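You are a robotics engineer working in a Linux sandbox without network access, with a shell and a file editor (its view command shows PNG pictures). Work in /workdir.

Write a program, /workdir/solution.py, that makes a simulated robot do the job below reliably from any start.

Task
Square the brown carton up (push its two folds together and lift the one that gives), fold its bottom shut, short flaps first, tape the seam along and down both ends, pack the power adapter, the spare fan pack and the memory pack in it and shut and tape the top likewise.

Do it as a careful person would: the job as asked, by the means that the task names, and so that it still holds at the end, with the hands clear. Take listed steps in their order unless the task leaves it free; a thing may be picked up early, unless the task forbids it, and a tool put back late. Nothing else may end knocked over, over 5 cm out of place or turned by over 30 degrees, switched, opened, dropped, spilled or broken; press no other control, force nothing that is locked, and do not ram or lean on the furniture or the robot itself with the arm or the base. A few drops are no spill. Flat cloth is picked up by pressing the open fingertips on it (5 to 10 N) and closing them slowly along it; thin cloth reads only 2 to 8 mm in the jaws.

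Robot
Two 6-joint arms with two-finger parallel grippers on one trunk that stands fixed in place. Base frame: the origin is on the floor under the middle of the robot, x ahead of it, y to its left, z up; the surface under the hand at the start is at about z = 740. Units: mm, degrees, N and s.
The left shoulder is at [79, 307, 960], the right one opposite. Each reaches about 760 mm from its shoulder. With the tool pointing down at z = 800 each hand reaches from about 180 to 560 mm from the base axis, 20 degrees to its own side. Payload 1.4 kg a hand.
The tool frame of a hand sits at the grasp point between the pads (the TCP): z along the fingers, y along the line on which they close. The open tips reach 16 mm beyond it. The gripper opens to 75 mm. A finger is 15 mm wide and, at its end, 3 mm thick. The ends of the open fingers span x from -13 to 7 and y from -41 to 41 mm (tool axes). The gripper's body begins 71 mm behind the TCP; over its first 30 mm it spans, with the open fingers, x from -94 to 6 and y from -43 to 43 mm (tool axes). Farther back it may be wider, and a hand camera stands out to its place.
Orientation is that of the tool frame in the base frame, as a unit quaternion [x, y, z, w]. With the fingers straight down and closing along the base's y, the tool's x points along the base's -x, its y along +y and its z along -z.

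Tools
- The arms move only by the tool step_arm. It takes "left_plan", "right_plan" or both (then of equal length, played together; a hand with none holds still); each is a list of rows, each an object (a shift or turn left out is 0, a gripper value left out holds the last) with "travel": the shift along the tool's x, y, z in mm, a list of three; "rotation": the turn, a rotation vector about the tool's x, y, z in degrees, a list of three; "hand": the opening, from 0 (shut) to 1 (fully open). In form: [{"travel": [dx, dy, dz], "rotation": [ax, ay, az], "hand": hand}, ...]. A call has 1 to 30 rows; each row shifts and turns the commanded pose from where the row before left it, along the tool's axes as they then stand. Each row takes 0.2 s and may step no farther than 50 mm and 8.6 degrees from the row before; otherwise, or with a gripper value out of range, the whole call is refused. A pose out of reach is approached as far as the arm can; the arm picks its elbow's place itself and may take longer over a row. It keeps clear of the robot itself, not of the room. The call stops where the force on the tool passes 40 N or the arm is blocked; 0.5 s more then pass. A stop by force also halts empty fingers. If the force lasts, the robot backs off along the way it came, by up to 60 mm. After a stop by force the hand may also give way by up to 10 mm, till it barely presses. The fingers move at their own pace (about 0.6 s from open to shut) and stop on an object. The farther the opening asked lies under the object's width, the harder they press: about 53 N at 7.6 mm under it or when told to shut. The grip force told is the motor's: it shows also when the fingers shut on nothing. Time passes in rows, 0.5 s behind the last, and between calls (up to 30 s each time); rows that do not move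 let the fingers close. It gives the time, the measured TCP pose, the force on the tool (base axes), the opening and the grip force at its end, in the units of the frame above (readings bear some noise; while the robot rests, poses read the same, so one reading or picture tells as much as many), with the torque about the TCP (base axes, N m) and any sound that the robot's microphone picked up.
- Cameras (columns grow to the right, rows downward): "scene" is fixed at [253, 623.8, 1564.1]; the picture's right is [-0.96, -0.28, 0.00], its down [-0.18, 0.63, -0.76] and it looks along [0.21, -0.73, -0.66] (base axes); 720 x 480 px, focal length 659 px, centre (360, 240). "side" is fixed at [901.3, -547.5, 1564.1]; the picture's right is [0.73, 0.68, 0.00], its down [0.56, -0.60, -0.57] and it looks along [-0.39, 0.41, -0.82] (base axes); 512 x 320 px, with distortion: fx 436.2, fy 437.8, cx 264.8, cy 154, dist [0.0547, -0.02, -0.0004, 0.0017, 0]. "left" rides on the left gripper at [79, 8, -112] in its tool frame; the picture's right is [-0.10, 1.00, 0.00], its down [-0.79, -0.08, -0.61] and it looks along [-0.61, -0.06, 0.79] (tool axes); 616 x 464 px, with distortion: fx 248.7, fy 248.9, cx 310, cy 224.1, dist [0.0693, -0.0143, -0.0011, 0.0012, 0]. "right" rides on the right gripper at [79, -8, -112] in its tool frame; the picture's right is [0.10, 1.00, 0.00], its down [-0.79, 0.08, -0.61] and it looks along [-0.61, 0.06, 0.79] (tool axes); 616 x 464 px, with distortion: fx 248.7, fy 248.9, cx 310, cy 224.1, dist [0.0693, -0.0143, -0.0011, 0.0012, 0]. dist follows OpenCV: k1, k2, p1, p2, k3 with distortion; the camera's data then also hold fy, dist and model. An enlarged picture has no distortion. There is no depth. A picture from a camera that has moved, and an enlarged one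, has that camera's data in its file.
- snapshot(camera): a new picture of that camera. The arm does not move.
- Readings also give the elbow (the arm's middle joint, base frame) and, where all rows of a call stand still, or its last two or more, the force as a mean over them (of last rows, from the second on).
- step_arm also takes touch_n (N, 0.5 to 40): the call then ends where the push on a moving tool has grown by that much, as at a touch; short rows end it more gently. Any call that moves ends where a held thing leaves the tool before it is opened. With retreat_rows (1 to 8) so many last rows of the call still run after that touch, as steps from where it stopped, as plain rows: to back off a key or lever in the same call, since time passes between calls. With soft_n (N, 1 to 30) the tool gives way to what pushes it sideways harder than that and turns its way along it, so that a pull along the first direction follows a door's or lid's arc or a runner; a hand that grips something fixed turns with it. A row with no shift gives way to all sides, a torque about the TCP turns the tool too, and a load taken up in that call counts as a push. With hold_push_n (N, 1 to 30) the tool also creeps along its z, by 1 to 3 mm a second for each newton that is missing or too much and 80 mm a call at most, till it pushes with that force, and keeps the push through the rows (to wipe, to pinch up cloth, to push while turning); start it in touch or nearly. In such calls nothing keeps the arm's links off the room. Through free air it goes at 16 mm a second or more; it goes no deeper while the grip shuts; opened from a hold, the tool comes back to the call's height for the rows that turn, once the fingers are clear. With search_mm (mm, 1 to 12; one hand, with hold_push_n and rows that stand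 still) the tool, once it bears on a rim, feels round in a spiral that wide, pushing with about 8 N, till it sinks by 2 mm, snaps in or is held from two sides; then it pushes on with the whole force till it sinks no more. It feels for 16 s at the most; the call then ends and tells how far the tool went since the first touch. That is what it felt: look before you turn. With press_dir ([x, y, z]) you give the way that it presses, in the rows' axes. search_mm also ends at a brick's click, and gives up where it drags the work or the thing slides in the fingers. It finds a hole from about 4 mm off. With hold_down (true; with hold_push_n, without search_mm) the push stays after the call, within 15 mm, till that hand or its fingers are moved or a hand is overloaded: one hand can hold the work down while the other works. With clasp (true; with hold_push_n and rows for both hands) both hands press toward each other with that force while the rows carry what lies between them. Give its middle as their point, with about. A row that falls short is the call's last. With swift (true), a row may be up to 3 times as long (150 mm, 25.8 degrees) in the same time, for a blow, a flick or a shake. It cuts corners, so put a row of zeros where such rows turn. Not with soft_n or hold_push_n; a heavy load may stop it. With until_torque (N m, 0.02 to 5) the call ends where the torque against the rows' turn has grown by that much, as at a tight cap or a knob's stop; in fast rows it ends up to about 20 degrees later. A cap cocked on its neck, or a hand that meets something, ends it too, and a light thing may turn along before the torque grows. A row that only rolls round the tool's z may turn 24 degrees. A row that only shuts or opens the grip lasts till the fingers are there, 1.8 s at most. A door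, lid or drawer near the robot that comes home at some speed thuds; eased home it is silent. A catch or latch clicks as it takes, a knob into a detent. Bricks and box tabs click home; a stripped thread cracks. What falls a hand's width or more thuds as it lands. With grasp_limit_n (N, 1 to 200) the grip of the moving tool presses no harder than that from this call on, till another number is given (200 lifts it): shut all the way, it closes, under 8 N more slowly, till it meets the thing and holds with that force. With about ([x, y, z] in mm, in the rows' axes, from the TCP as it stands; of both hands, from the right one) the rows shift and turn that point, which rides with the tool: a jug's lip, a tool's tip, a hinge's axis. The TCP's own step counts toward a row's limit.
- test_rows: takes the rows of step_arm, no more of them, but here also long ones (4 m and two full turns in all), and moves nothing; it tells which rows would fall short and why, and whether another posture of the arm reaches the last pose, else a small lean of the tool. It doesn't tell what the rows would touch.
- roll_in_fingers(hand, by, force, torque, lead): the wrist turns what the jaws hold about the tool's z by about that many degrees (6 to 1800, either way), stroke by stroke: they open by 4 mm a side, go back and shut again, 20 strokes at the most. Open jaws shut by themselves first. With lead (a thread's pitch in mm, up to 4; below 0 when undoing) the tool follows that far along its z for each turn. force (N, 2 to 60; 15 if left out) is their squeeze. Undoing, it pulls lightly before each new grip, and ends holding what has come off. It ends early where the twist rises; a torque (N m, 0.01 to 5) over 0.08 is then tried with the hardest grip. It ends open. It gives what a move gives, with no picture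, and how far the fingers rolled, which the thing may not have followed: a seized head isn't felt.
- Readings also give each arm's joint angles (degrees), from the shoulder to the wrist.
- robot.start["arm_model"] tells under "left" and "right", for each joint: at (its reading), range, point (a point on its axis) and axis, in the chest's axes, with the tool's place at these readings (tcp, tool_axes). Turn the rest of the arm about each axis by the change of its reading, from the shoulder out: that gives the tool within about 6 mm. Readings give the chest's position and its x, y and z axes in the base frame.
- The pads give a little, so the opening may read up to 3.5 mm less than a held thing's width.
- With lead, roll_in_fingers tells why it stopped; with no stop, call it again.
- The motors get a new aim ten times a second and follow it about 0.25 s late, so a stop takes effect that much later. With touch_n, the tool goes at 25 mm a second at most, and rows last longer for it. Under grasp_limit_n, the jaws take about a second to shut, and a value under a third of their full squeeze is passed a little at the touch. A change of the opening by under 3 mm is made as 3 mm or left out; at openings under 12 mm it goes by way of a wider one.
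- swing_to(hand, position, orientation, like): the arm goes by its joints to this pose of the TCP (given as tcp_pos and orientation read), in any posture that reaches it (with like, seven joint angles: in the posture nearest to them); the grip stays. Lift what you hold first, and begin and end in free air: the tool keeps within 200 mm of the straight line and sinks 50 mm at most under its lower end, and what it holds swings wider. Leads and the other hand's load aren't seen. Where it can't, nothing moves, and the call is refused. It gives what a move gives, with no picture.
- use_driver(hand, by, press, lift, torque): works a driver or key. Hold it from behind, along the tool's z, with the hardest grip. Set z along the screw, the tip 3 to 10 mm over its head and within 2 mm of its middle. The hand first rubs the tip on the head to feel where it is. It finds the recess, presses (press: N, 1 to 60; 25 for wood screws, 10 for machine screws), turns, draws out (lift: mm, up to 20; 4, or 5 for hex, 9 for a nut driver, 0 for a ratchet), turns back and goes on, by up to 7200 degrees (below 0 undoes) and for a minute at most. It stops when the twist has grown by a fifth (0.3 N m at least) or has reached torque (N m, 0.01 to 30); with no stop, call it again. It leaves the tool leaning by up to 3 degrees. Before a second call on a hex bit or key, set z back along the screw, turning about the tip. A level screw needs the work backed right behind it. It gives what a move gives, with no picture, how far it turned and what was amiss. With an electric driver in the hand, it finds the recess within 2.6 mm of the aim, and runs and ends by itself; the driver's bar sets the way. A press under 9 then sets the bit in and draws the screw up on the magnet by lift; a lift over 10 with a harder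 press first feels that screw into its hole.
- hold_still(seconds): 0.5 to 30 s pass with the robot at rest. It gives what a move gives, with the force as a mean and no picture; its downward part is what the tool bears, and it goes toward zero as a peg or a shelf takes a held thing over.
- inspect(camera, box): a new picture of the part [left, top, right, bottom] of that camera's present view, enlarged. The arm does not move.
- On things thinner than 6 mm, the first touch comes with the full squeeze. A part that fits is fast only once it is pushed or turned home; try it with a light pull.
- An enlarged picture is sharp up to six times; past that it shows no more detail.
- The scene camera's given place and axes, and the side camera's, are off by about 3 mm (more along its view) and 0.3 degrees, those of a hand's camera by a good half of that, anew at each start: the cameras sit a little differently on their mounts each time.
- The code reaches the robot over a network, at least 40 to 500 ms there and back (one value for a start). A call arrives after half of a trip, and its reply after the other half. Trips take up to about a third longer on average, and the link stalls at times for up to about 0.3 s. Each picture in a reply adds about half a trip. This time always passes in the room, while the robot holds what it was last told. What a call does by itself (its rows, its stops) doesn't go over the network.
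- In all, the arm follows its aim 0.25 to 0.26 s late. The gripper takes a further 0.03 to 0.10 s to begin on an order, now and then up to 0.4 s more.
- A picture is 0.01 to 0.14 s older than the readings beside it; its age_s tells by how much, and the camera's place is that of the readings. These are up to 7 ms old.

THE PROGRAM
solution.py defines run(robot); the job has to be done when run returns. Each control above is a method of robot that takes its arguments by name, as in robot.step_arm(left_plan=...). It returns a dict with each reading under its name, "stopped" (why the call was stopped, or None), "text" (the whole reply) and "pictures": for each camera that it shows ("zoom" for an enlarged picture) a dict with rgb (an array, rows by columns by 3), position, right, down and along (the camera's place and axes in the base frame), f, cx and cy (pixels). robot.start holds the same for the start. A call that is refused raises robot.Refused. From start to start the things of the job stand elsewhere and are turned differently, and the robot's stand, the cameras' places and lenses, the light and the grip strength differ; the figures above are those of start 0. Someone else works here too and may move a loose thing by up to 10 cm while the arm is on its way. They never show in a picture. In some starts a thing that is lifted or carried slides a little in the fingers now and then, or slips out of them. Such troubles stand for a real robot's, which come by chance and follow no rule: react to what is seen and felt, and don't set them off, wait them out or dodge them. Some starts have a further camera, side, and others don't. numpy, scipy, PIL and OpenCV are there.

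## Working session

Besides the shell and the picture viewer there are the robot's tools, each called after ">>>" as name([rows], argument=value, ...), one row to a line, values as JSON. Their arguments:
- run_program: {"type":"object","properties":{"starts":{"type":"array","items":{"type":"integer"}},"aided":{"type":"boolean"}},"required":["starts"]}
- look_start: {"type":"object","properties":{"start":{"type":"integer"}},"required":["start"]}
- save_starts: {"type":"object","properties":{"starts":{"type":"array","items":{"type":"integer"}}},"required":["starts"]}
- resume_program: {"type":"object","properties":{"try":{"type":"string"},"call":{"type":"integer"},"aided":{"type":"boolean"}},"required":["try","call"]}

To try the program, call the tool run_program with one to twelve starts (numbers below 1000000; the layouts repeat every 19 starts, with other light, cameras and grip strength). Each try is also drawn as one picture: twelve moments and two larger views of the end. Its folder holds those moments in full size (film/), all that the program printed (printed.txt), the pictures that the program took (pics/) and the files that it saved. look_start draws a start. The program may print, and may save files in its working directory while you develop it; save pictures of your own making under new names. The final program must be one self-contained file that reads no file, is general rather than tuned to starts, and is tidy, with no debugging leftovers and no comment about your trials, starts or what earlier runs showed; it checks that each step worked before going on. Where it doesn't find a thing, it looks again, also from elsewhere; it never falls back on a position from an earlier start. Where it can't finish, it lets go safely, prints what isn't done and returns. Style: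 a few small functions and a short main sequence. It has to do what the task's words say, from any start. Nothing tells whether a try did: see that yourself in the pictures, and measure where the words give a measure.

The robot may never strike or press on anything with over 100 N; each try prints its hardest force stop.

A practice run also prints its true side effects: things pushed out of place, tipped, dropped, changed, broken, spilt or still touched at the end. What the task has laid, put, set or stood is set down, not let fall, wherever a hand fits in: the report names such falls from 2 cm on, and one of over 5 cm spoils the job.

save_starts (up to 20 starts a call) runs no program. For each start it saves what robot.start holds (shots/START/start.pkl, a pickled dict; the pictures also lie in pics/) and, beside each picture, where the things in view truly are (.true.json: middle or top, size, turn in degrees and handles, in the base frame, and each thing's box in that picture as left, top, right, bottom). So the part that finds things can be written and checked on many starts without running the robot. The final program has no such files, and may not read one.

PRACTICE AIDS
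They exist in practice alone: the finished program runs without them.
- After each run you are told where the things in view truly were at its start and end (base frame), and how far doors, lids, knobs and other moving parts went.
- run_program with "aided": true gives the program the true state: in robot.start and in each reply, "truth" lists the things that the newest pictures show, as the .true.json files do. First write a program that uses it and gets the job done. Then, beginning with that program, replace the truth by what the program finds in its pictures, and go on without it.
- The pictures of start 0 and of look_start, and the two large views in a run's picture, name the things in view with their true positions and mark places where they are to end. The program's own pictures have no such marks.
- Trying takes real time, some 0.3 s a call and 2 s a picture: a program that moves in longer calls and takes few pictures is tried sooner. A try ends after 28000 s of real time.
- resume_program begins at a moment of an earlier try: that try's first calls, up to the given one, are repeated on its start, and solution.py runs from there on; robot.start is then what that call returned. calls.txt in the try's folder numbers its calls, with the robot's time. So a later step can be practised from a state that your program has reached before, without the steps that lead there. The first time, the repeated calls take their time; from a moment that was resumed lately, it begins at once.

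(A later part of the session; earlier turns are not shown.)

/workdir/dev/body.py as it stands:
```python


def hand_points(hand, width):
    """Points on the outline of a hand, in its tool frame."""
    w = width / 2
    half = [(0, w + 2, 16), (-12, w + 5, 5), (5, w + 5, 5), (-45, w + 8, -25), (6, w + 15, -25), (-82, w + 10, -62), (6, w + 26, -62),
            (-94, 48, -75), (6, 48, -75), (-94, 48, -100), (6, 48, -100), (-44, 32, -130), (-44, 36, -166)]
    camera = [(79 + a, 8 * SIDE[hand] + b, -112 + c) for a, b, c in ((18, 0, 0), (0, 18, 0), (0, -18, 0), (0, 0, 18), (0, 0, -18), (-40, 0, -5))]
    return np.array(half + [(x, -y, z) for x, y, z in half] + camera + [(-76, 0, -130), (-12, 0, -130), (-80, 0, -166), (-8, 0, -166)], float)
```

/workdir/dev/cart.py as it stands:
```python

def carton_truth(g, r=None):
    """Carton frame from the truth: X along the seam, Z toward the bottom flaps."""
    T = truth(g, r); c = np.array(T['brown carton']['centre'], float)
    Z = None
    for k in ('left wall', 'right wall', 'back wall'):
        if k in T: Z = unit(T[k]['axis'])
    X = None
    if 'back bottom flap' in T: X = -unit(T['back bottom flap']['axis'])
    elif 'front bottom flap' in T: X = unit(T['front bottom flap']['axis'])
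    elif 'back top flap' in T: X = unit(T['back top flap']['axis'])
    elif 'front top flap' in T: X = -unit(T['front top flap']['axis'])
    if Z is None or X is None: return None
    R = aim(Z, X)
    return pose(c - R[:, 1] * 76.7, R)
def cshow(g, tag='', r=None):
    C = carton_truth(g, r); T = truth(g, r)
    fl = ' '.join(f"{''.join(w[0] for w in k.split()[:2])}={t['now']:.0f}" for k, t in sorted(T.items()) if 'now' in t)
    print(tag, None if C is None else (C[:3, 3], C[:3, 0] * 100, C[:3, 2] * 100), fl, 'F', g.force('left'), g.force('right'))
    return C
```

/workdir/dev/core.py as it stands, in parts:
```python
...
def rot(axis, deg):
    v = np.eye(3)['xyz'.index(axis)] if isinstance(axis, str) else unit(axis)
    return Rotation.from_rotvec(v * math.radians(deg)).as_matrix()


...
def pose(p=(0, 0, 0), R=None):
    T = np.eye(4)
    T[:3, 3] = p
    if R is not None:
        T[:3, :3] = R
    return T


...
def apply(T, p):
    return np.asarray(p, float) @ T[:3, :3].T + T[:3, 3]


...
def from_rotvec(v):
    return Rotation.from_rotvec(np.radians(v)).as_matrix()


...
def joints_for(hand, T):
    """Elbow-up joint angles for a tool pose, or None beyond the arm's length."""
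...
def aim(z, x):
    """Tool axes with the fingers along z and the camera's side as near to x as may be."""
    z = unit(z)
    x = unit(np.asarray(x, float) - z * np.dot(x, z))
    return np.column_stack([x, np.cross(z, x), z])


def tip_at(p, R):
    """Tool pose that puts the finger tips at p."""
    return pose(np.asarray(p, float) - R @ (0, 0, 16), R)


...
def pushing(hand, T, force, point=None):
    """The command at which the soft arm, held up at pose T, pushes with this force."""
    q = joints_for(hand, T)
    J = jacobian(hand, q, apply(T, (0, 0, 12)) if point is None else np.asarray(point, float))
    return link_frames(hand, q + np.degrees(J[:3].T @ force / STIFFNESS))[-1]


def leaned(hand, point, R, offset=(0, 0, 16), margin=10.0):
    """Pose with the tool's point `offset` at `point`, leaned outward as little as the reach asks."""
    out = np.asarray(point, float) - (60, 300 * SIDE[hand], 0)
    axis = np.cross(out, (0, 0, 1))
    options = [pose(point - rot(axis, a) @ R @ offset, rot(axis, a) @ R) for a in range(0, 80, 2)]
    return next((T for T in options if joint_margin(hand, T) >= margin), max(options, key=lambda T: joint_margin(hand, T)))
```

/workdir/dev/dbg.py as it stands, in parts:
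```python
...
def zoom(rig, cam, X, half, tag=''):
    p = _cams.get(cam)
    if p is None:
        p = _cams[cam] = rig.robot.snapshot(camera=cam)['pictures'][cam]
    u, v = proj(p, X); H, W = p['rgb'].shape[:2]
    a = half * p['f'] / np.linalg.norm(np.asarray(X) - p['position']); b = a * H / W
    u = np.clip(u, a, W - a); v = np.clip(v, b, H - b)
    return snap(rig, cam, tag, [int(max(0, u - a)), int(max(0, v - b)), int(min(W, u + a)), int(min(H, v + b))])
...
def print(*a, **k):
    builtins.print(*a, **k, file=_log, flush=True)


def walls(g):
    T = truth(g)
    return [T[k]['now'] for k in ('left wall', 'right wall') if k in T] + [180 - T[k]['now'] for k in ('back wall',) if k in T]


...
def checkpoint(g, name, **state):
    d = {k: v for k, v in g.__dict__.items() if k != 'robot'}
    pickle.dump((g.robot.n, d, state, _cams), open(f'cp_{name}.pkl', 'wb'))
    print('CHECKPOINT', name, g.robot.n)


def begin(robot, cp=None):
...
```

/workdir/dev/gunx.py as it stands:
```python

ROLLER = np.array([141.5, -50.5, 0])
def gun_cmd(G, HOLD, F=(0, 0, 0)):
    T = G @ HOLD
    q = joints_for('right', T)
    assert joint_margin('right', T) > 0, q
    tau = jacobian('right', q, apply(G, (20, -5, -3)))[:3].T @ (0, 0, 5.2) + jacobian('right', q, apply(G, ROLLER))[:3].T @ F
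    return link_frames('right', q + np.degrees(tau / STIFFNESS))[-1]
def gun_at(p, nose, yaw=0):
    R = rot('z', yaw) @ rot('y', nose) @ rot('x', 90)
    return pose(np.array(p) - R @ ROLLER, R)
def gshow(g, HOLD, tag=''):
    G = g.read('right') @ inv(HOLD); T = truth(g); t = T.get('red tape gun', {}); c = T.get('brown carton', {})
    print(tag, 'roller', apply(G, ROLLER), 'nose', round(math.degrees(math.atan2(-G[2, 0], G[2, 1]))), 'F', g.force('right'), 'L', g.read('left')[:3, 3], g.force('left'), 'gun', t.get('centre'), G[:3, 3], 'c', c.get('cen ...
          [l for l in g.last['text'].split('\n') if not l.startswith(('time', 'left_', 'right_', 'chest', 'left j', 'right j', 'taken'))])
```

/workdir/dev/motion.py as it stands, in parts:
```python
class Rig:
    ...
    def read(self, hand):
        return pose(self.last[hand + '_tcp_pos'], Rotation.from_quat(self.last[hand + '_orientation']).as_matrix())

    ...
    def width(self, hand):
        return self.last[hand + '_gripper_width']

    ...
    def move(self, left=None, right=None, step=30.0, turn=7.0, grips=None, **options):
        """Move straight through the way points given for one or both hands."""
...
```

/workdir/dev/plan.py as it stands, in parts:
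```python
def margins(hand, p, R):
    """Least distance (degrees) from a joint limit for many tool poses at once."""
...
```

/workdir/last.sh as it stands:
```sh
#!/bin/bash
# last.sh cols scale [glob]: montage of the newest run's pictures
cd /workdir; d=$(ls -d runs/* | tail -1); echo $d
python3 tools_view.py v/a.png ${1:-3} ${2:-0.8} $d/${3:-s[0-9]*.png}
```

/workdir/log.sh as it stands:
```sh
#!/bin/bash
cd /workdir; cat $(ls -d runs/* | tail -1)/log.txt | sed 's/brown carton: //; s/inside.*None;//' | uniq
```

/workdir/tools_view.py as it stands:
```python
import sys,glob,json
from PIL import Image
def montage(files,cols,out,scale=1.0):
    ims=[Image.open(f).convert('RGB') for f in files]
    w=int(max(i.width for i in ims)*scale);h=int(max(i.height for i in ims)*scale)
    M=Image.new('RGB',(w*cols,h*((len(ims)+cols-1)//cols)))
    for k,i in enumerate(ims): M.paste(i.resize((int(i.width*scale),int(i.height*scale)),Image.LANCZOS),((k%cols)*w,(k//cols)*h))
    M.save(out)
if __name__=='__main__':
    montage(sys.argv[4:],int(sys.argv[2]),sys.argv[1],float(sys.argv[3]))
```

>>> resume_program(try="026_start15", call=72, aided=true)

```text
start 15: the program ran to its end; ended at 164 s after 12 calls; force stops 2, the hardest at 43 N; side effects: parcel back bottom is still touched; parcel front bottom is still touched; picture: runs/027_start15/film.png
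truly, at the start (base frame, mm): brown carton middle [375.0, -129.0, 750.0], turned -90.0 degrees; power adapter middle [526.0, 106.0, 763.0], turned -71.0 degrees; brown carton inside top [335.0, -129.0, 826.0], turned -90.0 degrees; spare fan pack middle [302.0, 67.0, 761.0], turned -155.0 degrees; memory pack middle [420.0, 240.0, 757.0], turned -104.0 degrees; brown carton back wall middle [375.0, -279.0, 759.0], turned to 178.0 degrees (shut 90.0, open 0.0); grey work board middle [405.0, -204.0, 744.0], turned -90.0 degrees; brown carton back bottom flap middle [292.0, -279.0, 759.0], turned to 0.0 degrees (shut 90.0, open 0.0); brown carton right wall middle [375.0, -314.0, 752.0], turned to 2.0 degrees (shut 90.0, open 0.0); brown carton back top flap middle [459.0, -278.0, 759.0], turned to 0.0 degrees (shut 90.0, open 0.0); brown carton right bottom flap middle [296.0, -314.0, 752.0], turned to -0.0 degrees (shut 90.0, open 0.0); brown carton left wall middle [375.0, -94.0, 756.0], turned to 2.0 degrees (shut 90.0, open 0.0); brown carton front bottom flap middle [291.0, -129.0, 750.0], turned to 0.0 degrees (shut 90.0, open 0.0); brown carton right top flap middle [455.0, -313.0, 752.0], turned to -0.0 degrees (shut 90.0, open 0.0); brown carton front top flap middle [459.0, -128.0, 750.0], turned to 0.0 degrees (shut 90.0, open 0.0); brown carton left bottom flap middle [295.0, -94.0, 756.0], turned to 0.0 degrees (shut 90.0, open 0.0)
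truly, at the end (base frame, mm): brown carton middle [359.0, -188.0, 879.0], turned -52.0 degrees; power adapter middle [526.0, 106.0, 763.0], turned -71.0 degrees; spare fan pack middle [300.0, 85.0, 761.0], turned -158.0 degrees; memory pack middle [420.0, 241.0, 757.0], turned -104.0 degrees; brown carton front bottom flap middle [365.0, -183.0, 962.0], turned to 3.4 degrees (shut 90.0, open 0.0); brown carton back bottom flap middle [486.0, -92.0, 952.0], turned to -1.1 degrees (shut 90.0, open 0.0); brown carton back wall middle [481.0, -96.0, 868.0], turned to 90.9 degrees (shut 90.0, open 0.0); brown carton left bottom flap middle [374.0, -76.0, 936.0], turned to 55.6 degrees (shut 90.0, open 0.0); brown carton right bottom flap middle [479.0, -209.0, 946.0], turned to 36.5 degrees (shut 90.0, open 0.0); brown carton left wall middle [352.0, -53.0, 873.0], turned to 89.1 degrees (shut 90.0, open 0.0); brown carton right wall middle [488.0, -230.0, 873.0], turned to 89.1 degrees (shut 90.0, open 0.0); brown carton front top flap middle [352.0, -193.0, 795.0], turned to -3.5 degrees (shut 90.0, open 0.0); brown carton back top flap middle [473.0, -102.0, 785.0], turned to 8.0 degrees (shut 90.0, open 0.0); brown carton left top flap middle [348.0, -57.0, 794.0], turned to 0.6 degrees (shut 90.0, open 0.0); brown carton right top flap middle [484.0, -233.0, 794.0], turned to 0.4 degrees (shut 90.0, open 0.0); grey work board middle [405.0, -204.0, 744.0], turned -90.0 degrees
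truly, parts that move: brown carton back wall turns from 90 (shut) to 0 (open) degrees: 178 at the start, 90.7 to 178 on the way, 90.9 at the end; brown carton back bottom flap turns from 90 (shut) to 0 (open) degrees: 0 at the start, -6.9 to 2.8 on the way, -1.1 at the end; brown carton right wall turns from 90 (shut) to 0 (open) degrees: 2 at the start, 2 to 89.3 on the way, 89.1 at the end; brown carton back top flap turns from 90 (shut) to 0 (open) degrees: 0 at the start, 0 to 19 on the way, 8 at the end; brown carton right bottom flap turns from 90 (shut) to 0 (open) degrees: -0 at the start, -0 to 73.1 on the way, 36.5 at the end; brown carton left wall turns from 90 (shut) to 0 (open) degrees: 2 at the start, 2 to 89.3 on the way, 89.1 at the end; brown carton front bottom flap turns from 90 (shut) to 0 (open) degrees: 0 at the start, -6.3 to 3.7 on the way, 3.4 at the end; brown carton right top flap turns from 90 (shut) to 0 (open) degrees: -0 at the start, -0 to 0.4 on the way, 0.4 at the end
```

```bash
cd /workdir; ./log.sh; ./last.sh 2 1.2
```

```text
 (array([ 401.7, -150.1,  869. ]), array([-61.1,  79.2,  -0. ]), array([  0.,   0., 100.])) bb=-6 bt=0 bw=93 fb=-1 ft=1 lb=56 lt=1 lw=87 rb=36 rt=-0 rw=87 F [ 1.2 -1.1  0.4] [ 0.2 -0.1 -1.1]
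 (array([ 401.7, -150.1,  869. ]), array([-61.1,  79.2,  -0. ]), array([  0.,   0., 100.])) bb=-6 bt=0 bw=93 fb=-1 ft=1 lb=56 lt=1 lw=87 rb=36 rt=-0 rw=87 F [ 0.8 -0.2 -0.1] [ 0.9 -0.7  0.4]
0 (array([ 400. , -150.3,  869. ]), array([-62.2,  78.3,  -0. ]), array([  0.,   0., 100.])) bb=-3 bt=1 bw=93 fb=0 ft=1 lb=56 lt=1 lw=87 rb=36 rt=-0 rw=87 F [ 1.6 -0.2 -0.8] [-0.3 -1.1 -1. ]
15 (array([ 406.7, -151.1,  869. ]), array([-61.1,  79.2,  -0. ]), array([  0.,   0., 100.])) bb=3 bt=3 bw=91 fb=4 ft=0 lb=56 lt=1 lw=89 rb=36 rt=-0 rw=89 F [6.3 0.8 1.7] [-4.6 -3.2  3. ]
30 (array([ 409.7, -148.1,  869. ]), array([-61.1,  79.2,  -0. ]), array([  0.,   0., 100.])) bb=3 bt=6 bw=91 fb=4 ft=-3 lb=56 lt=1 lw=89 rb=36 rt=-0 rw=89 F [2.8 8.2 0.2] [-8.7 -7.1  6.5]
45 (array([ 412.7, -146.1,  869. ]), array([-61.1,  79.2,  -0. ]), array([  0.,   0., 100.])) bb=3 bt=8 bw=91 fb=4 ft=-5 lb=56 lt=1 lw=89 rb=36 rt=-0 rw=89 F [7.7 7.4 6.1] [-11.4  -9.4  12.7]
60 (array([ 416.7, -143.1,  869. ]), array([-61.1,  79.2,  -0. ]), array([  0.,   0., 100.])) bb=3 bt=12 bw=91 fb=4 ft=-9 lb=56 lt=1 lw=89 rb=36 rt=-0 rw=89 F [ 5.3 11.1  6.4] [-11.3  -8.7  19. ]
75 (array([ 423.7, -137.1,  866.4]), array([-61.1,  79.2,   0.6]), array([  1.,   0., 100.])) bb=3 bt=19 bw=91 fb=4 ft=-16 lb=56 lt=1 lw=89 rb=36 rt=-0 rw=89 F [ 8.4 12.9  9.7] [-12.8  -8.3  21.7]
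stopped stopped in row 3 (right hand): the force on the tool passed its limit at 42 N (the readings are from after the stop); the commanded pose is now the measured one
90 (array([ 418.7, -141.1,  870.8]), array([-61.1,  79.1,  -0.4]), array([  2.,   2., 100.])) bb=-1 bt=12 bw=91 fb=3 ft=-3 lb=56 lt=1 lw=89 rb=36 rt=0 rw=89 F [ 1.1 -0.1 -0.6] [-2.9 -2.2  2.8]
stopped stopped in row 15 (right hand): the force on the tool passed its limit at 43 N (the readings are from after the stop); the commanded pose is now the measured one
105 (array([ 419.6, -141.2,  874.1]), array([-61.1,  79.1,  -0.1]), array([ 5. ,  4. , 99.8])) bb=-2 bt=8 bw=91 fb=3 ft=-4 lb=56 lt=1 lw=89 rb=36 rt=0 rw=89 F [0.9 0.2 1.6] [-2.2 -2.   2.2]
runs/027_start15
```

View /workdir/v/a.png

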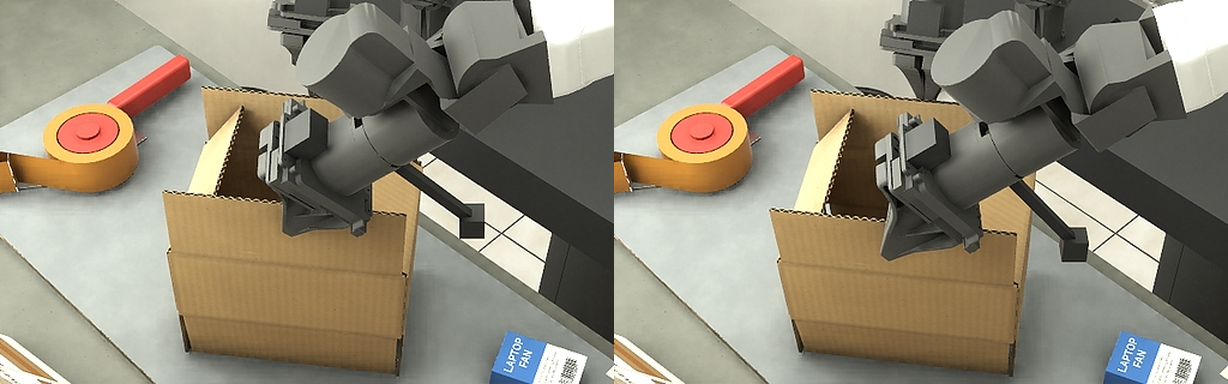

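```bash
cd /workdir/dev; cat > e14.py <<'EOF'
def flap_at(end, a, r, along=0.0, off=5.0):
    """Point on the outside of a flap in the carton frame, and the way to push it. end: (+-1,0) short, (0,+-1) long."""
    e = np.array([end[0], end[1], 0.0]); t = math.radians(a); Z = np.array([0, 0, 1.0])
    hinge = e * (111.75, 76.7, 0) + Z * (41.5 if end[0] else 45.5)
    n = e * math.cos(t) + Z * math.sin(t)
    return hinge + r * (Z * math.cos(t) - e * math.sin(t)) + off * n + along * np.abs(e[[1, 0, 2]]), -n
def press(hand, C, R, p, F):
    T = leaned(hand, apply(C, p), C[:3, :3] @ R, margin=12)
    return pushing(hand, T, C[:3, :3] @ np.asarray(F, float))
def fold(hand, C, R, end, a, r=55, along=0, k=4.5):
    p, d = flap_at(end, a, r, along)
    return press(hand, C, R, p, d * k * 55 / r * np.clip(0.35 + a / 140, 0, 1) * (a > 0))
def run(robot):
    g, s = begin(robot, ('024', 'P1'))
    C = cshow(g); C = pose((392, -137, 869), rot('z', 126))
    RS = aim((1, 0, -1), (1, 0, 1)); RL = aim((-1, -0.1, -1), (1, 0, 0))
    print(joints_for('right', C @ tip_at((55, 22, 45), RS)), joints_for('right', C @ tip_at((-135, 22, 95), RS)))
    g.move(left=pose((0, 0, 30)) @ g.cmd['left'])
    L = lambda a, r=55: fold('left', C, RL, (1, 0), a, r, -15)
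    Rr = lambda a: fold('right', C, RS, (-1, 0), a, 55, 15)
    g.move(pose((0, 0, 60)) @ L(-35), pose((0, 0, 70)) @ Rr(-35), grips={'left': 0, 'right': 0})
    g.move(L(-35), Rr(-35)); cshow(g)
    for a in (0, 20, 40, 60):
        g.move(L(a), Rr(min(a, 50)), step=8); cshow(g, a)
    zoom(g, 'side', C[:3, 3] + (0, 0, 50), 300)
    g.move(L(80, 48), press('right', C, RS, (-25, 20, 75), (1, 0, -2)), step=8); cshow(g, 80)
    g.move(L(95, 42), press('right', C, RS, (20, 22, 66), (2, 0, -3)), step=8); cshow(g, 95)
    g.move(L(95, 36), press('right', C, RS, (58, 22, 62), (2, 0, -3)), step=8); cshow(g, 95)
    zoom(g, 'side', C[:3, 3] + (0, 0, 50), 300)
    g.move(right=press('right', C, RS, (58, 22, 44), (0, 0, -7)), step=5); cshow(g, 'down')
    g.move(left=[L(30, 70), press('left', C, RL, (110, -60, 150), (0, 0, 0))], step=15); cshow(g, 'left off')
    checkpoint(g, 'both')
    zoom(g, 'side', C[:3, 3] + (0, 0, 50), 300)
EOF
./mk.sh core.py motion.py dbg.py body.py cart.py gunx.py plan.py e14.py; python3 dry.py 024 P1; sed -n 2p /tmp/dry/log.txt
```

```text
[ 9.8 36.5 88.9 78.4 50.6 55.2] None
REACH right [ 450.6 -289.3 1029.9] [-14.2  37.9  51.6  93.2  55.7  20.5]
  File "/workdir/solution.py", line 403, in run
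    g.move(pose((0, 0, 60)) @ L(-35), pose((0, 0, 70)) @ Rr(-35), grips={'left': 0, 'right': 0})
    ~~~~~~^^^^^^^^^^^^^^^^^^^^^^^^^^^^^^^^^^^^^^^^^^^^^^^^^^^^^^^^^^^^^^^^^^^^^^^^^^^^^^^^^^^^^^
  File "/workdir/solution.py", line 189, in move
    return self.play(paths, grips, **options)
           ~~~~~~~~~^^^^^^^^^^^^^^^^^^^^^^^^^
  File "/workdir/solution.py", line 157, in play
    raise RuntimeError('reach')
RuntimeError: reach

[ 9.8 36.5 88.9 78.4 50.6 55.2] None
```

>>> resume_program(try="024_start15", call=51, aided=true)

```text
start 15: the program crashed; ended at 114 s after 1 calls; force stops 0; side effects: none; picture: runs/028_start15/film.png
truly, at the start (base frame, mm): brown carton middle [375.0, -129.0, 750.0], turned -90.0 degrees; power adapter middle [526.0, 106.0, 763.0], turned -71.0 degrees; brown carton inside top [335.0, -129.0, 826.0], turned -90.0 degrees; spare fan pack middle [302.0, 67.0, 761.0], turned -155.0 degrees; memory pack middle [420.0, 240.0, 757.0], turned -104.0 degrees; brown carton back wall middle [375.0, -279.0, 759.0], turned to 178.0 degrees (shut 90.0, open 0.0); grey work board middle [405.0, -204.0, 744.0], turned -90.0 degrees; brown carton back bottom flap middle [292.0, -279.0, 759.0], turned to 0.0 degrees (shut 90.0, open 0.0); brown carton right wall middle [375.0, -314.0, 752.0], turned to 2.0 degrees (shut 90.0, open 0.0); brown carton back top flap middle [459.0, -278.0, 759.0], turned to 0.0 degrees (shut 90.0, open 0.0); brown carton right bottom flap middle [296.0, -314.0, 752.0], turned to -0.0 degrees (shut 90.0, open 0.0); brown carton left wall middle [375.0, -94.0, 756.0], turned to 2.0 degrees (shut 90.0, open 0.0); brown carton front bottom flap middle [291.0, -129.0, 750.0], turned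 to 0.0 degrees (shut 90.0, open 0.0); brown carton right top flap middle [455.0, -313.0, 752.0], turned to -0.0 degrees (shut 90.0, open 0.0); brown carton front top flap middle [459.0, -128.0, 750.0], turned to 0.0 degrees (shut 90.0, open 0.0); brown carton left bottom flap middle [295.0, -94.0, 756.0], turned to 0.0 degrees (shut 90.0, open 0.0)
truly, at the end (base frame, mm): brown carton middle [330.0, -181.0, 869.0], turned -53.0 degrees; power adapter middle [526.0, 106.0, 763.0], turned -71.0 degrees; spare fan pack middle [300.0, 85.0, 761.0], turned -158.0 degrees; memory pack middle [420.0, 240.0, 757.0], turned -104.0 degrees; brown carton back bottom flap middle [462.0, -98.0, 953.0], turned to -3.5 degrees (shut 90.0, open 0.0); brown carton left bottom flap middle [328.0, -52.0, 949.0], turned to 1.3 degrees (shut 90.0, open 0.0); brown carton front bottom flap middle [330.0, -181.0, 953.0], turned to 0.4 degrees (shut 90.0, open 0.0); brown carton back wall middle [460.0, -99.0, 869.0], turned to 95.4 degrees (shut 90.0, open 0.0); brown carton left wall middle [328.0, -51.0, 869.0], turned to 84.6 degrees (shut 90.0, open 0.0); brown carton right bottom flap middle [462.0, -229.0, 949.0], turned to -0.0 degrees (shut 90.0, open 0.0); brown carton right wall middle [463.0, -229.0, 869.0], turned to 84.6 degrees (shut 90.0, open 0.0); red tape gun middle [402.0, -512.0, 777.0], turned 6.0 degrees; brown carton left top flap middle [328.0, -51.0, 790.0], turned to 1.1 degrees (shut 90.0, open 0.0); brown carton back top flap middle [460.0, -100.0, 786.0], turned to 0.2 degrees (shut 90.0, open 0.0); brown carton front top flap middle [331.0, -180.0, 786.0], turned to 1.4 degrees (shut 90.0, open 0.0); brown carton right top flap middle [462.0, -229.0,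 790.0], turned to -0.0 degrees (shut 90.0, open 0.0)
truly, parts that move: brown carton back wall turns from 90 (shut) to 0 (open) degrees: 178 at the start, 95.4 to 178 on the way, 95.4 at the end; brown carton back bottom flap turns from 90 (shut) to 0 (open) degrees: 0 at the start, -3.5 to 0 on the way, -3.5 at the end; brown carton right wall turns from 90 (shut) to 0 (open) degrees: 2 at the start, 2 to 84.6 on the way, 84.6 at the end; brown carton back top flap turns from 90 (shut) to 0 (open) degrees: 0 at the start, 0 to 0.2 on the way, 0.2 at the end; brown carton right bottom flap turns from 90 (shut) to 0 (open) degrees: -0 at the start, -0 to -0 on the way, -0 at the end; brown carton left wall turns from 90 (shut) to 0 (open) degrees: 2 at the start, 2 to 84.6 on the way, 84.6 at the end; brown carton front bottom flap turns from 90 (shut) to 0 (open) degrees: 0 at the start, 0 to 0.4 on the way, 0.4 at the end; brown carton right top flap turns from 90 (shut) to 0 (open) degrees: -0 at the start, -0 to -0 on the way, -0 at the end
Traceback (most recent call last):
  File "solution.py", line 403, in run
    g.move(pose((0, 0, 60)) @ L(-35), pose((0, 0, 70)) @ Rr(-35), grips={'left': 0, 'right': 0})
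    ~~~~~~^^^^^^^^^^^^^^^^^^^^^^^^^^^^^^^^^^^^^^^^^^^^^^^^^^^^^^^^^^^^^^^^^^^^^^^^^^^^^^^^^^^^^^
  File "solution.py", line 189, in move
    return self.play(paths, grips, **options)
           ~~~~~~~~~^^^^^^^^^^^^^^^^^^^^^^^^^
  File "solution.py", line 157, in play
    raise RuntimeError('reach')
RuntimeError: reach
```

```bash
cd /workdir; ./log.sh; ./last.sh 3 1.0
```

```text
 (array([ 391.4, -135. ,  869. ]), array([-60.,  80.,  -0.]), array([  0.,   0., 100.])) bb=-4 bt=0 bw=95 fb=0 ft=1 lb=1 lt=1 lw=85 rb=-0 rw=85 F [ 1.  -1.9  0.6] [-1.5  0.1 -0.6]
[ 9.8 36.5 88.9 78.4 50.6 55.2] None
REACH right [ 450.6 -289.3 1029.9] [-14.2  37.9  51.6  93.2  55.7  20.5]
runs/028_start15Traceback (most recent call last):
  File "/workdir/tools_view.py", line 10, in <module>
    montage(sys.argv[4:],int(sys.argv[2]),sys.argv[1],float(sys.argv[3]))
    ~~~~~~~^^^^^^^^^^^^^^^^^^^^^^^^^^^^^^^^^^^^^^^^^^^^^^^^^^^^^^^^^^^^^^
  File "/workdir/tools_view.py", line 4, in montage
    ims=[Image.open(f).convert('RGB') for f in files]
         ~~~~~~~~~~^^^
    fp = builtins.open(filename, "rb")
FileNotFoundError: [Errno 2] No such file or directory: 'runs/028_start15/s[0-9]*.png'
```

View /workdir/v/a.png

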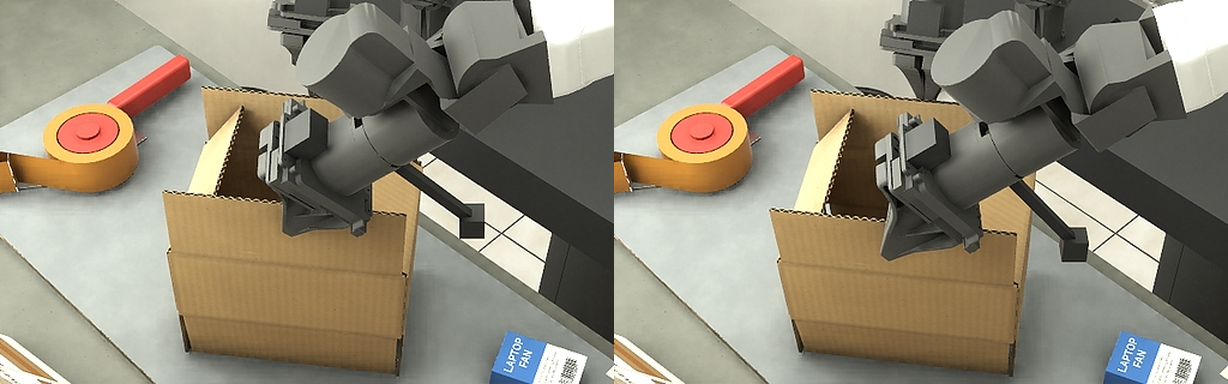

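```bash
cd /workdir/dev; cat >> plan.py <<'EOF'


NUDGES = np.array(sorted(((x, y, z) for x in range(-60, 61, 5) for y in range(-60, 61, 5) for z in range(-60, 61, 10)), key=np.linalg.norm))
NUDGE_SIZE, NUDGES = np.linalg.norm(NUDGES, axis=1), from_rotvec(NUDGES)


def eased(hand, point, R, offset=(0, 0, 16), margin=10.0):
    """Pose with the tool's point `offset` at `point`, turned from R as little as the reach asks."""
    turns = NUDGES @ R
    places = point - turns @ np.asarray(offset, float)
    best = np.argmin(NUDGE_SIZE + 10 * np.maximum(margin - margins(hand, places, turns), 0))
    return pose(places[best], turns[best])
EOF
python3 - <<'EOF'
s=open('/workdir/dev/e14.py').read()
s=s.replace("leaned(","eased(").replace("g.move(pose((0, 0, 60)) @ L(-35), pose((0, 0, 70)) @ Rr(-35),","g.move(pose((0, 0, 60)) @ L(-35), press('right', C, RS, (-160, 15, 135), (0, 0, 0)),")
open('/workdir/dev/e14.py','w').write(s)
EOF
./mk.sh core.py motion.py dbg.py body.py cart.py gunx.py plan.py e14.py; python3 dry.py 024 P1
```

```text
dry ok
```

>>> resume_program(try="024_start15", call=51, aided=true)

```text
start 15: the program ran to its end; ended at 137 s after 15 calls; force stops 0; side effects: none; picture: runs/029_start15/film.png
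truly, at the start (base frame, mm): brown carton middle [375.0, -129.0, 750.0], turned -90.0 degrees; power adapter middle [526.0, 106.0, 763.0], turned -71.0 degrees; brown carton inside top [335.0, -129.0, 826.0], turned -90.0 degrees; spare fan pack middle [302.0, 67.0, 761.0], turned -155.0 degrees; memory pack middle [420.0, 240.0, 757.0], turned -104.0 degrees; brown carton back wall middle [375.0, -279.0, 759.0], turned to 178.0 degrees (shut 90.0, open 0.0); grey work board middle [405.0, -204.0, 744.0], turned -90.0 degrees; brown carton back bottom flap middle [292.0, -279.0, 759.0], turned to 0.0 degrees (shut 90.0, open 0.0); brown carton right wall middle [375.0, -314.0, 752.0], turned to 2.0 degrees (shut 90.0, open 0.0); brown carton back top flap middle [459.0, -278.0, 759.0], turned to 0.0 degrees (shut 90.0, open 0.0); brown carton right bottom flap middle [296.0, -314.0, 752.0], turned to -0.0 degrees (shut 90.0, open 0.0); brown carton left wall middle [375.0, -94.0, 756.0], turned to 2.0 degrees (shut 90.0, open 0.0); brown carton front bottom flap middle [291.0, -129.0, 750.0], turned to 0.0 degrees (shut 90.0, open 0.0); brown carton right top flap middle [455.0, -313.0, 752.0], turned to -0.0 degrees (shut 90.0, open 0.0); brown carton front top flap middle [459.0, -128.0, 750.0], turned to 0.0 degrees (shut 90.0, open 0.0); brown carton left bottom flap middle [295.0, -94.0, 756.0], turned to 0.0 degrees (shut 90.0, open 0.0)
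truly, at the end (base frame, mm): brown carton middle [283.0, -44.0, 874.0], turned -14.0 degrees; power adapter middle [526.0, 106.0, 763.0], turned -71.0 degrees; brown carton inside top [302.0, 32.0, 910.0], turned -14.0 degrees; spare fan pack middle [300.0, 86.0, 761.0], turned -158.0 degrees; memory pack middle [420.0, 241.0, 757.0], turned -104.0 degrees; brown carton back bottom flap middle [423.0, 26.0, 953.0], turned to -3.4 degrees (shut 90.0, open 0.0); brown carton front bottom flap middle [284.0, -41.0, 957.0], turned to -1.0 degrees (shut 90.0, open 0.0); brown carton right bottom flap middle [460.0, -36.0, 951.0], turned to 1.3 degrees (shut 90.0, open 0.0); brown carton right wall middle [460.0, -40.0, 872.0], turned to 37.4 degrees (shut 90.0, open 0.0); brown carton left bottom flap middle [246.0, 19.0, 951.0], turned to 1.3 degrees (shut 90.0, open 0.0); brown carton front top flap middle [282.0, -47.0, 790.0], turned to -0.2 degrees (shut 90.0, open 0.0); brown carton back wall middle [422.0, 20.0, 869.0], turned to 142.6 degrees (shut 90.0, open 0.0); brown carton right top flap middle [459.0, -44.0, 792.0], turned to -1.3 degrees (shut 90.0, open 0.0); brown carton left wall middle [245.0, 16.0, 871.0], turned to 37.4 degrees (shut 90.0, open 0.0); grey work board middle [405.0, -204.0, 744.0], turned -90.0 degrees; brown carton back top flap middle [420.0, 16.0, 786.0], turned to 1.2 degrees (shut 90.0, open 0.0)
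truly, parts that move: brown carton back wall turns from 90 (shut) to 0 (open) degrees: 178 at the start, 95.4 to 178 on the way, 142.6 at the end; brown carton back bottom flap turns from 90 (shut) to 0 (open) degrees: 0 at the start, -5 to 0 on the way, -3.4 at the end; brown carton right wall turns from 90 (shut) to 0 (open) degrees: 2 at the start, 2 to 84.6 on the way, 37.4 at the end; brown carton back top flap turns from 90 (shut) to 0 (open) degrees: 0 at the start, -2.9 to 1.2 on the way, 1.2 at the end; brown carton right bottom flap turns from 90 (shut) to 0 (open) degrees: -0 at the start, -0 to 4.9 on the way, 1.3 at the end; brown carton left wall turns from 90 (shut) to 0 (open) degrees: 2 at the start, 2 to 84.6 on the way, 37.4 at the end; brown carton front bottom flap turns from 90 (shut) to 0 (open) degrees: 0 at the start, -5.8 to 0.4 on the way, -1 at the end; brown carton right top flap turns from 90 (shut) to 0 (open) degrees: -0 at the start, -1.3 to -0 on the way, -1.3 at the end
```

```bash
cd /workdir; ./log.sh; ./last.sh 3 1.0
```

```text
 (array([ 391.4, -135. ,  869. ]), array([-60.,  80.,  -0.]), array([  0.,   0., 100.])) bb=-4 bt=0 bw=95 fb=0 ft=1 lb=1 lt=1 lw=85 rb=-0 rw=85 F [ 1.  -1.9  0.6] [-1.5  0.1 -0.6]
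[ 9.8 36.5 88.9 78.4 50.6 55.2] None
 (array([ 391.4, -135. ,  869. ]), array([-60.,  80.,  -0.]), array([  0.,   0., 100.])) bb=-4 bt=0 bw=95 fb=0 ft=1 lb=1 lt=1 lw=85 rb=-0 rt=-0 rw=85 F [ 0.8 -0.3  1. ] [ 1.5 -0.5  1.2]
0 (array([ 390.4, -134. ,  869.5]), array([-60. ,  80. ,  -0.8]), array([  0.,   1., 100.])) bb=-4 bt=0 bw=95 fb=0 ft=1 lb=1 lt=1 lw=85 rb=0 rt=-0 rw=85 F [-2.2  1.4 -1.7] [ 3.5 -1.2 -0.3]
20 (array([ 368.7, -108.4,  869. ]), array([-75.1,  66.1,  -0. ]), array([  0.,   0., 100.])) bb=-4 bt=0 bw=118 fb=-1 ft=1 lb=5 lt=1 lw=62 rb=5 rt=-0 rw=62 F [-1.5  2.3 -0.3] [ 1.7 -1.1  0.7]
40 (array([346.6, -92.6, 869. ]), array([-89.2,  45.1,  -0. ]), array([  0.,   0., 100.])) bb=-4 bt=0 bw=137 fb=-1 ft=1 lb=4 lt=1 lw=43 rb=4 rt=-0 rw=43 F [-0.1  1.3 -0.9] [ 2.1 -0.4  0.5]
60 (array([341.6, -89.7, 869. ]), array([-91.7,  39.9,  -0. ]), array([  0.,   0., 100.])) bb=-4 bt=-0 bw=142 fb=-1 ft=0 lb=4 lt=1 lw=38 rb=3 rt=-0 rw=38 F [0.6 1.  0.5] [-1.2 -1.3  0.5]
80 (array([321.7, -64.5, 869. ]), array([-93.3,  36.1,  -0. ]), array([  0.,   0., 100.])) bb=-4 bt=-0 bw=155 fb=-2 ft=-0 lb=4 lt=1 lw=25 rb=2 rt=-0 rw=25 F [-1.6  1.6  3.3] [ 1.6 -1.5  0.5]
95 (array([324.6, -25.6, 869. ]), array([-89.2,  45.1,  -0. ]), array([  0.,   0., 100.])) bb=-5 bt=-3 bw=172 fb=-3 ft=-4 lb=3 lt=1 lw=8 rb=5 rt=-0 rw=8 F [-2.4  1.2  5.5] [ 6.2 -4.9  4.2]
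95 (array([317.7,  -7.5, 869. ]), array([-93.3,  36.1,  -0. ]), array([  0.,   0., 100.])) bb=-5 bt=-1 bw=178 fb=-4 ft=-2 lb=3 lt=1 lw=2 rb=5 rt=-0 rw=2 F [-4.6  4.8  8.4] [ 9.4 -8.6  8. ]
down (array([317.7,  -5.5, 869. ]), array([-93.3,  36.1,  -0. ]), array([  0.,   0., 100.])) bb=-4 bt=1 bw=178 fb=-6 ft=-3 lb=4 lt=1 lw=2 rb=5 rt=-0 rw=2 F [-5.2  6.   8.7] [  8.  -10.3  15.2]
left off (array([303.3,  39.1, 871.1]), array([-97.1,  24. ,  -0.5]), array([ 2. , 10. , 99.5])) bb=-3 bt=1 bw=143 fb=-1 ft=-1 lb=1 lw=37 rb=1 rt=-1 rw=37 F [ 0.4 -1.6  0.3] [-1.3  0.  -0.2]
CHECKPOINT both 65
runs/029_start15
```

View /workdir/v/a.png

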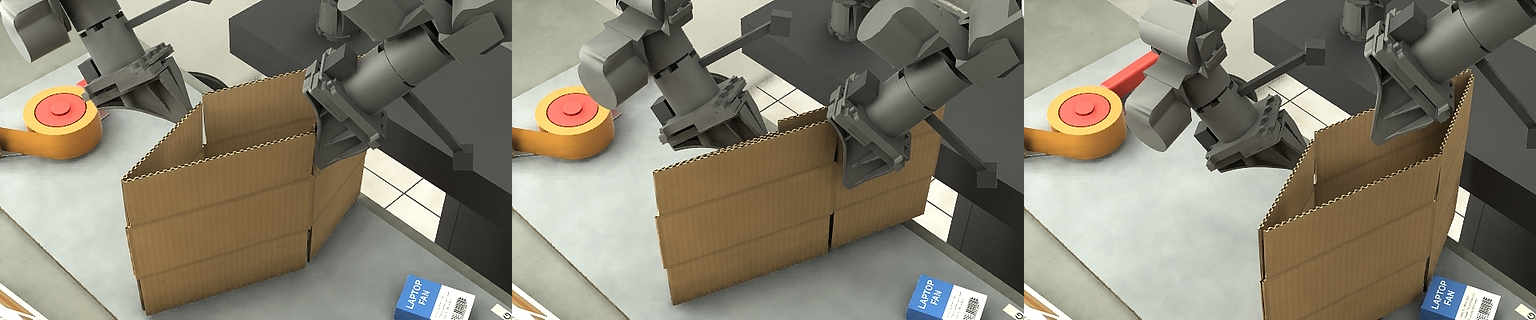

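```bash
cd /workdir/dev; python3 - <<'EOF'
s=open('cart.py').read()
s=s.replace("    return pose(c - R[:, 1] * 76.7, R)","    w = math.radians(np.mean(walls(g)) if r is None and walls(g) else 90)\n    return pose(c - 76.7 * (R[:, 1] * math.sin(w) + R[:, 0] * math.cos(w)), R)")
s+='''
def flap_at(end, a, r, along=0.0, off=5.0):
    """Point on the outside of a flap in the carton frame, and the way to push it. end: (+-1,0) short, (0,+-1) long."""
    e = np.array([end[0], end[1], 0.0]); t = math.radians(a); Z = np.array([0, 0, 1.0])
    hinge = e * (111.75, 76.7, 0) + Z * (41.5 if end[0] else 45.5)
    n = e * math.cos(t) + Z * math.sin(t)
    return hinge + r * (Z * math.cos(t) - e * math.sin(t)) + off * n + along * np.abs(e[[1, 0, 2]]), -n
def press(hand, C, R, p, F=(0, 0, 0), offset=(0, 0, 16)):
    T = eased(hand, apply(C, p), C[:3, :3] @ R, offset, margin=12)
    return pushing(hand, T, C[:3, :3] @ np.asarray(F, float))
def fold(hand, C, R, end, a, r=55, along=0, k=4.5):
    p, d = flap_at(end, a, r, along)
    return press(hand, C, R, p, d * k * 55 / r * np.clip(0.35 + a / 140, 0, 1) * (a > 0))
'''
open('cart.py','w').write(s)
EOF
cat > e15.py <<'EOF'
def run(robot):
    g, s = begin(robot, ('026', 'short'))
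    C = cshow(g)
    R = aim((0, 0.2, -1), (0, 1, 0))
    P = lambda x, z, F=(0, 0, 0): press('right', C, R, (x, 15, z), F)
    g.move(right=P(-125, 135), grips={'right': 75})
    g.move(right=P(-125, 95), step=15); cshow(g)
    g.move(right=P(-102, 72, (0, 0, -2)), step=8); cshow(g)
    g.move(right=P(-96, 45, (0, 0, -4)), step=8); cshow(g)
    g.move(right=P(-96, 25, (0, 0, -4)), step=8); cshow(g)
    g.move(right=P(-96, 5, (0, 0, -4)), step=8); cshow(g)
    zoom(g, 'side', C[:3, 3] + (0, 0, 50), 300)
    for w in (55, 40, 25, 10):
        g.move(right=[P(-116 + w / 2, 3, (0, 0, -4))] * 3, step=8, grips={'right': w}, grasp_limit_n=30); cshow(g, g.width('right'))
    zoom(g, 'side', C[:3, 3] + (0, 0, 50), 300)
    g.move(right=[P(-96, 10)] * 3, step=8, grips={'right': 75}); cshow(g, g.width('right'))
    g.move(right=[P(-96, 50), P(-125, 95), P(-125, 135)], step=12); cshow(g)
    zoom(g, 'side', C[:3, 3] + (0, 0, 50), 300)
EOF
./mk.sh core.py motion.py dbg.py body.py cart.py gunx.py plan.py e15.py; python3 dry.py 026 short
```

```text
dry ok
```

>>> resume_program(try="026_start15", call=72, aided=true)

```text
start 15: the program ran to its end; ended at 168 s after 15 calls; force stops 0; side effects: none; picture: runs/030_start15/film.png
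truly, at the start (base frame, mm): brown carton middle [375.0, -129.0, 750.0], turned -90.0 degrees; power adapter middle [526.0, 106.0, 763.0], turned -71.0 degrees; brown carton inside top [335.0, -129.0, 826.0], turned -90.0 degrees; spare fan pack middle [302.0, 67.0, 761.0], turned -155.0 degrees; memory pack middle [420.0, 240.0, 757.0], turned -104.0 degrees; brown carton back wall middle [375.0, -279.0, 759.0], turned to 178.0 degrees (shut 90.0, open 0.0); grey work board middle [405.0, -204.0, 744.0], turned -90.0 degrees; brown carton back bottom flap middle [292.0, -279.0, 759.0], turned to 0.0 degrees (shut 90.0, open 0.0); brown carton right wall middle [375.0, -314.0, 752.0], turned to 2.0 degrees (shut 90.0, open 0.0); brown carton back top flap middle [459.0, -278.0, 759.0], turned to 0.0 degrees (shut 90.0, open 0.0); brown carton right bottom flap middle [296.0, -314.0, 752.0], turned to -0.0 degrees (shut 90.0, open 0.0); brown carton left wall middle [375.0, -94.0, 756.0], turned to 2.0 degrees (shut 90.0, open 0.0); brown carton front bottom flap middle [291.0, -129.0, 750.0], turned to 0.0 degrees (shut 90.0, open 0.0); brown carton right top flap middle [455.0, -313.0, 752.0], turned to -0.0 degrees (shut 90.0, open 0.0); brown carton front top flap middle [459.0, -128.0, 750.0], turned to 0.0 degrees (shut 90.0, open 0.0); brown carton left bottom flap middle [295.0, -94.0, 756.0], turned to 0.0 degrees (shut 90.0, open 0.0)
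truly, at the end (base frame, mm): brown carton middle [348.0, -189.0, 869.0], turned -51.0 degrees; power adapter middle [526.0, 106.0, 763.0], turned -71.0 degrees; brown carton inside top [407.0, -140.0, 909.0], turned -51.0 degrees; spare fan pack middle [300.0, 85.0, 761.0], turned -158.0 degrees; memory pack middle [420.0, 241.0, 757.0], turned -104.0 degrees; brown carton left bottom flap middle [357.0, -80.0, 933.0], turned to 55.4 degrees (shut 90.0, open 0.0); brown carton right bottom flap middle [456.0, -198.0, 909.0], turned to 92.9 degrees (shut 90.0, open 0.0); brown carton front bottom flap middle [347.0, -189.0, 953.0], turned to -1.3 degrees (shut 90.0, open 0.0); brown carton right wall middle [480.0, -229.0, 869.0], turned to 87.9 degrees (shut 90.0, open 0.0); brown carton back bottom flap middle [473.0, -93.0, 953.0], turned to -6.2 degrees (shut 90.0, open 0.0); brown carton left wall middle [338.0, -55.0, 869.0], turned to 87.9 degrees (shut 90.0, open 0.0); brown carton back wall middle [470.0, -95.0, 869.0], turned to 92.1 degrees (shut 90.0, open 0.0); brown carton right top flap middle [479.0, -229.0, 790.0], turned to -0.0 degrees (shut 90.0, open 0.0); brown carton left top flap middle [339.0, -56.0, 790.0], turned to 1.1 degrees (shut 90.0, open 0.0); brown carton front top flap middle [348.0, -188.0, 786.0], turned to 0.7 degrees (shut 90.0, open 0.0); brown carton back top flap middle [469.0, -96.0, 786.0], turned to 1.3 degrees (shut 90.0, open 0.0)
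truly, parts that move: brown carton back wall turns from 90 (shut) to 0 (open) degrees: 178 at the start, 91.3 to 178 on the way, 92.1 at the end; brown carton back bottom flap turns from 90 (shut) to 0 (open) degrees: 0 at the start, -7.1 to 0 on the way, -6.2 at the end; brown carton right wall turns from 90 (shut) to 0 (open) degrees: 2 at the start, 2 to 88.7 on the way, 87.9 at the end; brown carton back top flap turns from 90 (shut) to 0 (open) degrees: 0 at the start, 0 to 3.2 on the way, 1.3 at the end; brown carton right bottom flap turns from 90 (shut) to 0 (open) degrees: -0 at the start, -0 to 172 on the way, 92.9 at the end; brown carton left wall turns from 90 (shut) to 0 (open) degrees: 2 at the start, 2 to 88.7 on the way, 87.9 at the end; brown carton front bottom flap turns from 90 (shut) to 0 (open) degrees: 0 at the start, -1.4 to 0 on the way, -1.3 at the end; brown carton right top flap turns from 90 (shut) to 0 (open) degrees: -0 at the start, -0 to -0 on the way, -0 at the end
```

```bash
cd /workdir; ./log.sh; ./last.sh 3 1.0
```

```text
 (array([ 403.8, -153. ,  869. ]), array([-61.1,  79.2,  -0. ]), array([  0.,   0., 100.])) bb=-6 bt=0 bw=93 fb=-1 ft=1 lb=56 lt=1 lw=87 rb=36 rt=-0 rw=87 F [ 1.2 -1.1  0.4] [ 0.2 -0.1 -1.1]
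 (array([ 403.8, -153. ,  869. ]), array([-61.1,  79.2,  -0. ]), array([  0.,   0., 100.])) bb=-6 bt=0 bw=93 fb=-1 ft=1 lb=56 lt=1 lw=87 rb=36 rt=-0 rw=87 F [-0.2 -1.4  1. ] [-2.8 -1.2 -0.5]
 (array([ 404.2, -152.5,  869. ]), array([-61.1,  79.2,  -0. ]), array([  0.,   0., 100.])) bb=-6 bt=0 bw=93 fb=-1 ft=1 lb=56 lw=87 rb=59 rt=-0 rw=87 F [ 0.1 -0.9  0.7] [ 2.5 -1.1  3.5]
 (array([ 404. , -152.3,  869. ]), array([-61.1,  79.2,  -0. ]), array([  0.,   0., 100.])) bb=-6 bt=1 bw=93 fb=-1 ft=1 lb=56 lw=87 rb=83 rt=-0 rw=87 F [ 0.  -1.1  0.3] [0.2 0.5 4.3]
 (array([ 403.7, -150.8,  869. ]), array([-61.1,  79.2,  -0. ]), array([  0.,   0., 100.])) bb=-7 bt=1 bw=92 fb=-1 ft=1 lb=56 lw=88 rb=112 rt=-0 rw=88 F [ 0.1 -0.3  0.3] [-0.2 -0.4  4.2]
 (array([ 407.4, -149.4,  869. ]), array([-61.1,  79.2,  -0. ]), array([  0.,   0., 100.])) bb=-7 bt=3 bw=92 fb=-1 ft=1 lb=56 lt=1 lw=88 rb=123 rt=-0 rw=88 F [ 1.1 -0.5  1.1] [-3.9  0.1  2.2]
55.4 (array([ 412.8, -147.6,  870. ]), array([-61.7,  78.7,  -0. ]), array([  0.,   0., 100.])) bb=-7 bt=3 bw=92 fb=-1 ft=1 lb=56 lt=1 lw=88 rb=130 rt=-0 rw=88 F [ 0.5 -0.7  0.7] [-1.1 -0.5  2.3]
38.9 (array([ 410.6, -142.3,  869. ]), array([-61.7,  78.7,  -0. ]), array([  0.,   0., 100.])) bb=-6 bt=2 bw=92 fb=-1 ft=1 lb=55 lt=1 lw=88 rb=141 rt=-0 rw=88 F [ 0.3 -1.9 -0.2] [-1.5  0.   2.2]
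23.4 (array([ 409.1, -139.6,  869. ]), array([-62.2,  78.3,  -0. ]), array([  0.,   0., 100.])) bb=-6 bt=2 bw=91 fb=-1 ft=1 lb=55 lt=1 lw=89 rb=155 rt=-0 rw=89 F [-0.2 -0.5  1.4] [0.2 1.4 2.4]
8.6 (array([ 409.1, -141.6,  869. ]), array([-63.3,  77.4,  -0. ]), array([  0.,   0., 100.])) bb=-6 bt=1 bw=92 fb=-1 ft=1 lb=55 lt=1 lw=88 rb=172 rt=-0 rw=88 F [0.4 0.  0.3] [3.3 2.1 4.1]
74.6 (array([ 409.1, -141.6,  869. ]), array([-63.3,  77.4,  -0. ]), array([  0.,   0., 100.])) bb=-6 bt=1 bw=92 fb=-1 ft=1 lb=55 lw=88 rb=126 rt=-0 rw=88 F [ 0.2 -0.5  0.5] [ 0.  -0.3  0. ]
 (array([ 409.1, -142.6,  869. ]), array([-63.3,  77.4,  -0. ]), array([  0.,   0., 100.])) bb=-6 bt=1 bw=92 fb=-1 ft=1 lb=55 lt=1 lw=88 rb=93 rt=-0 rw=88 F [ 0.2 -2.   0.3] [1.9 0.8 0.8]
runs/030_start15
```

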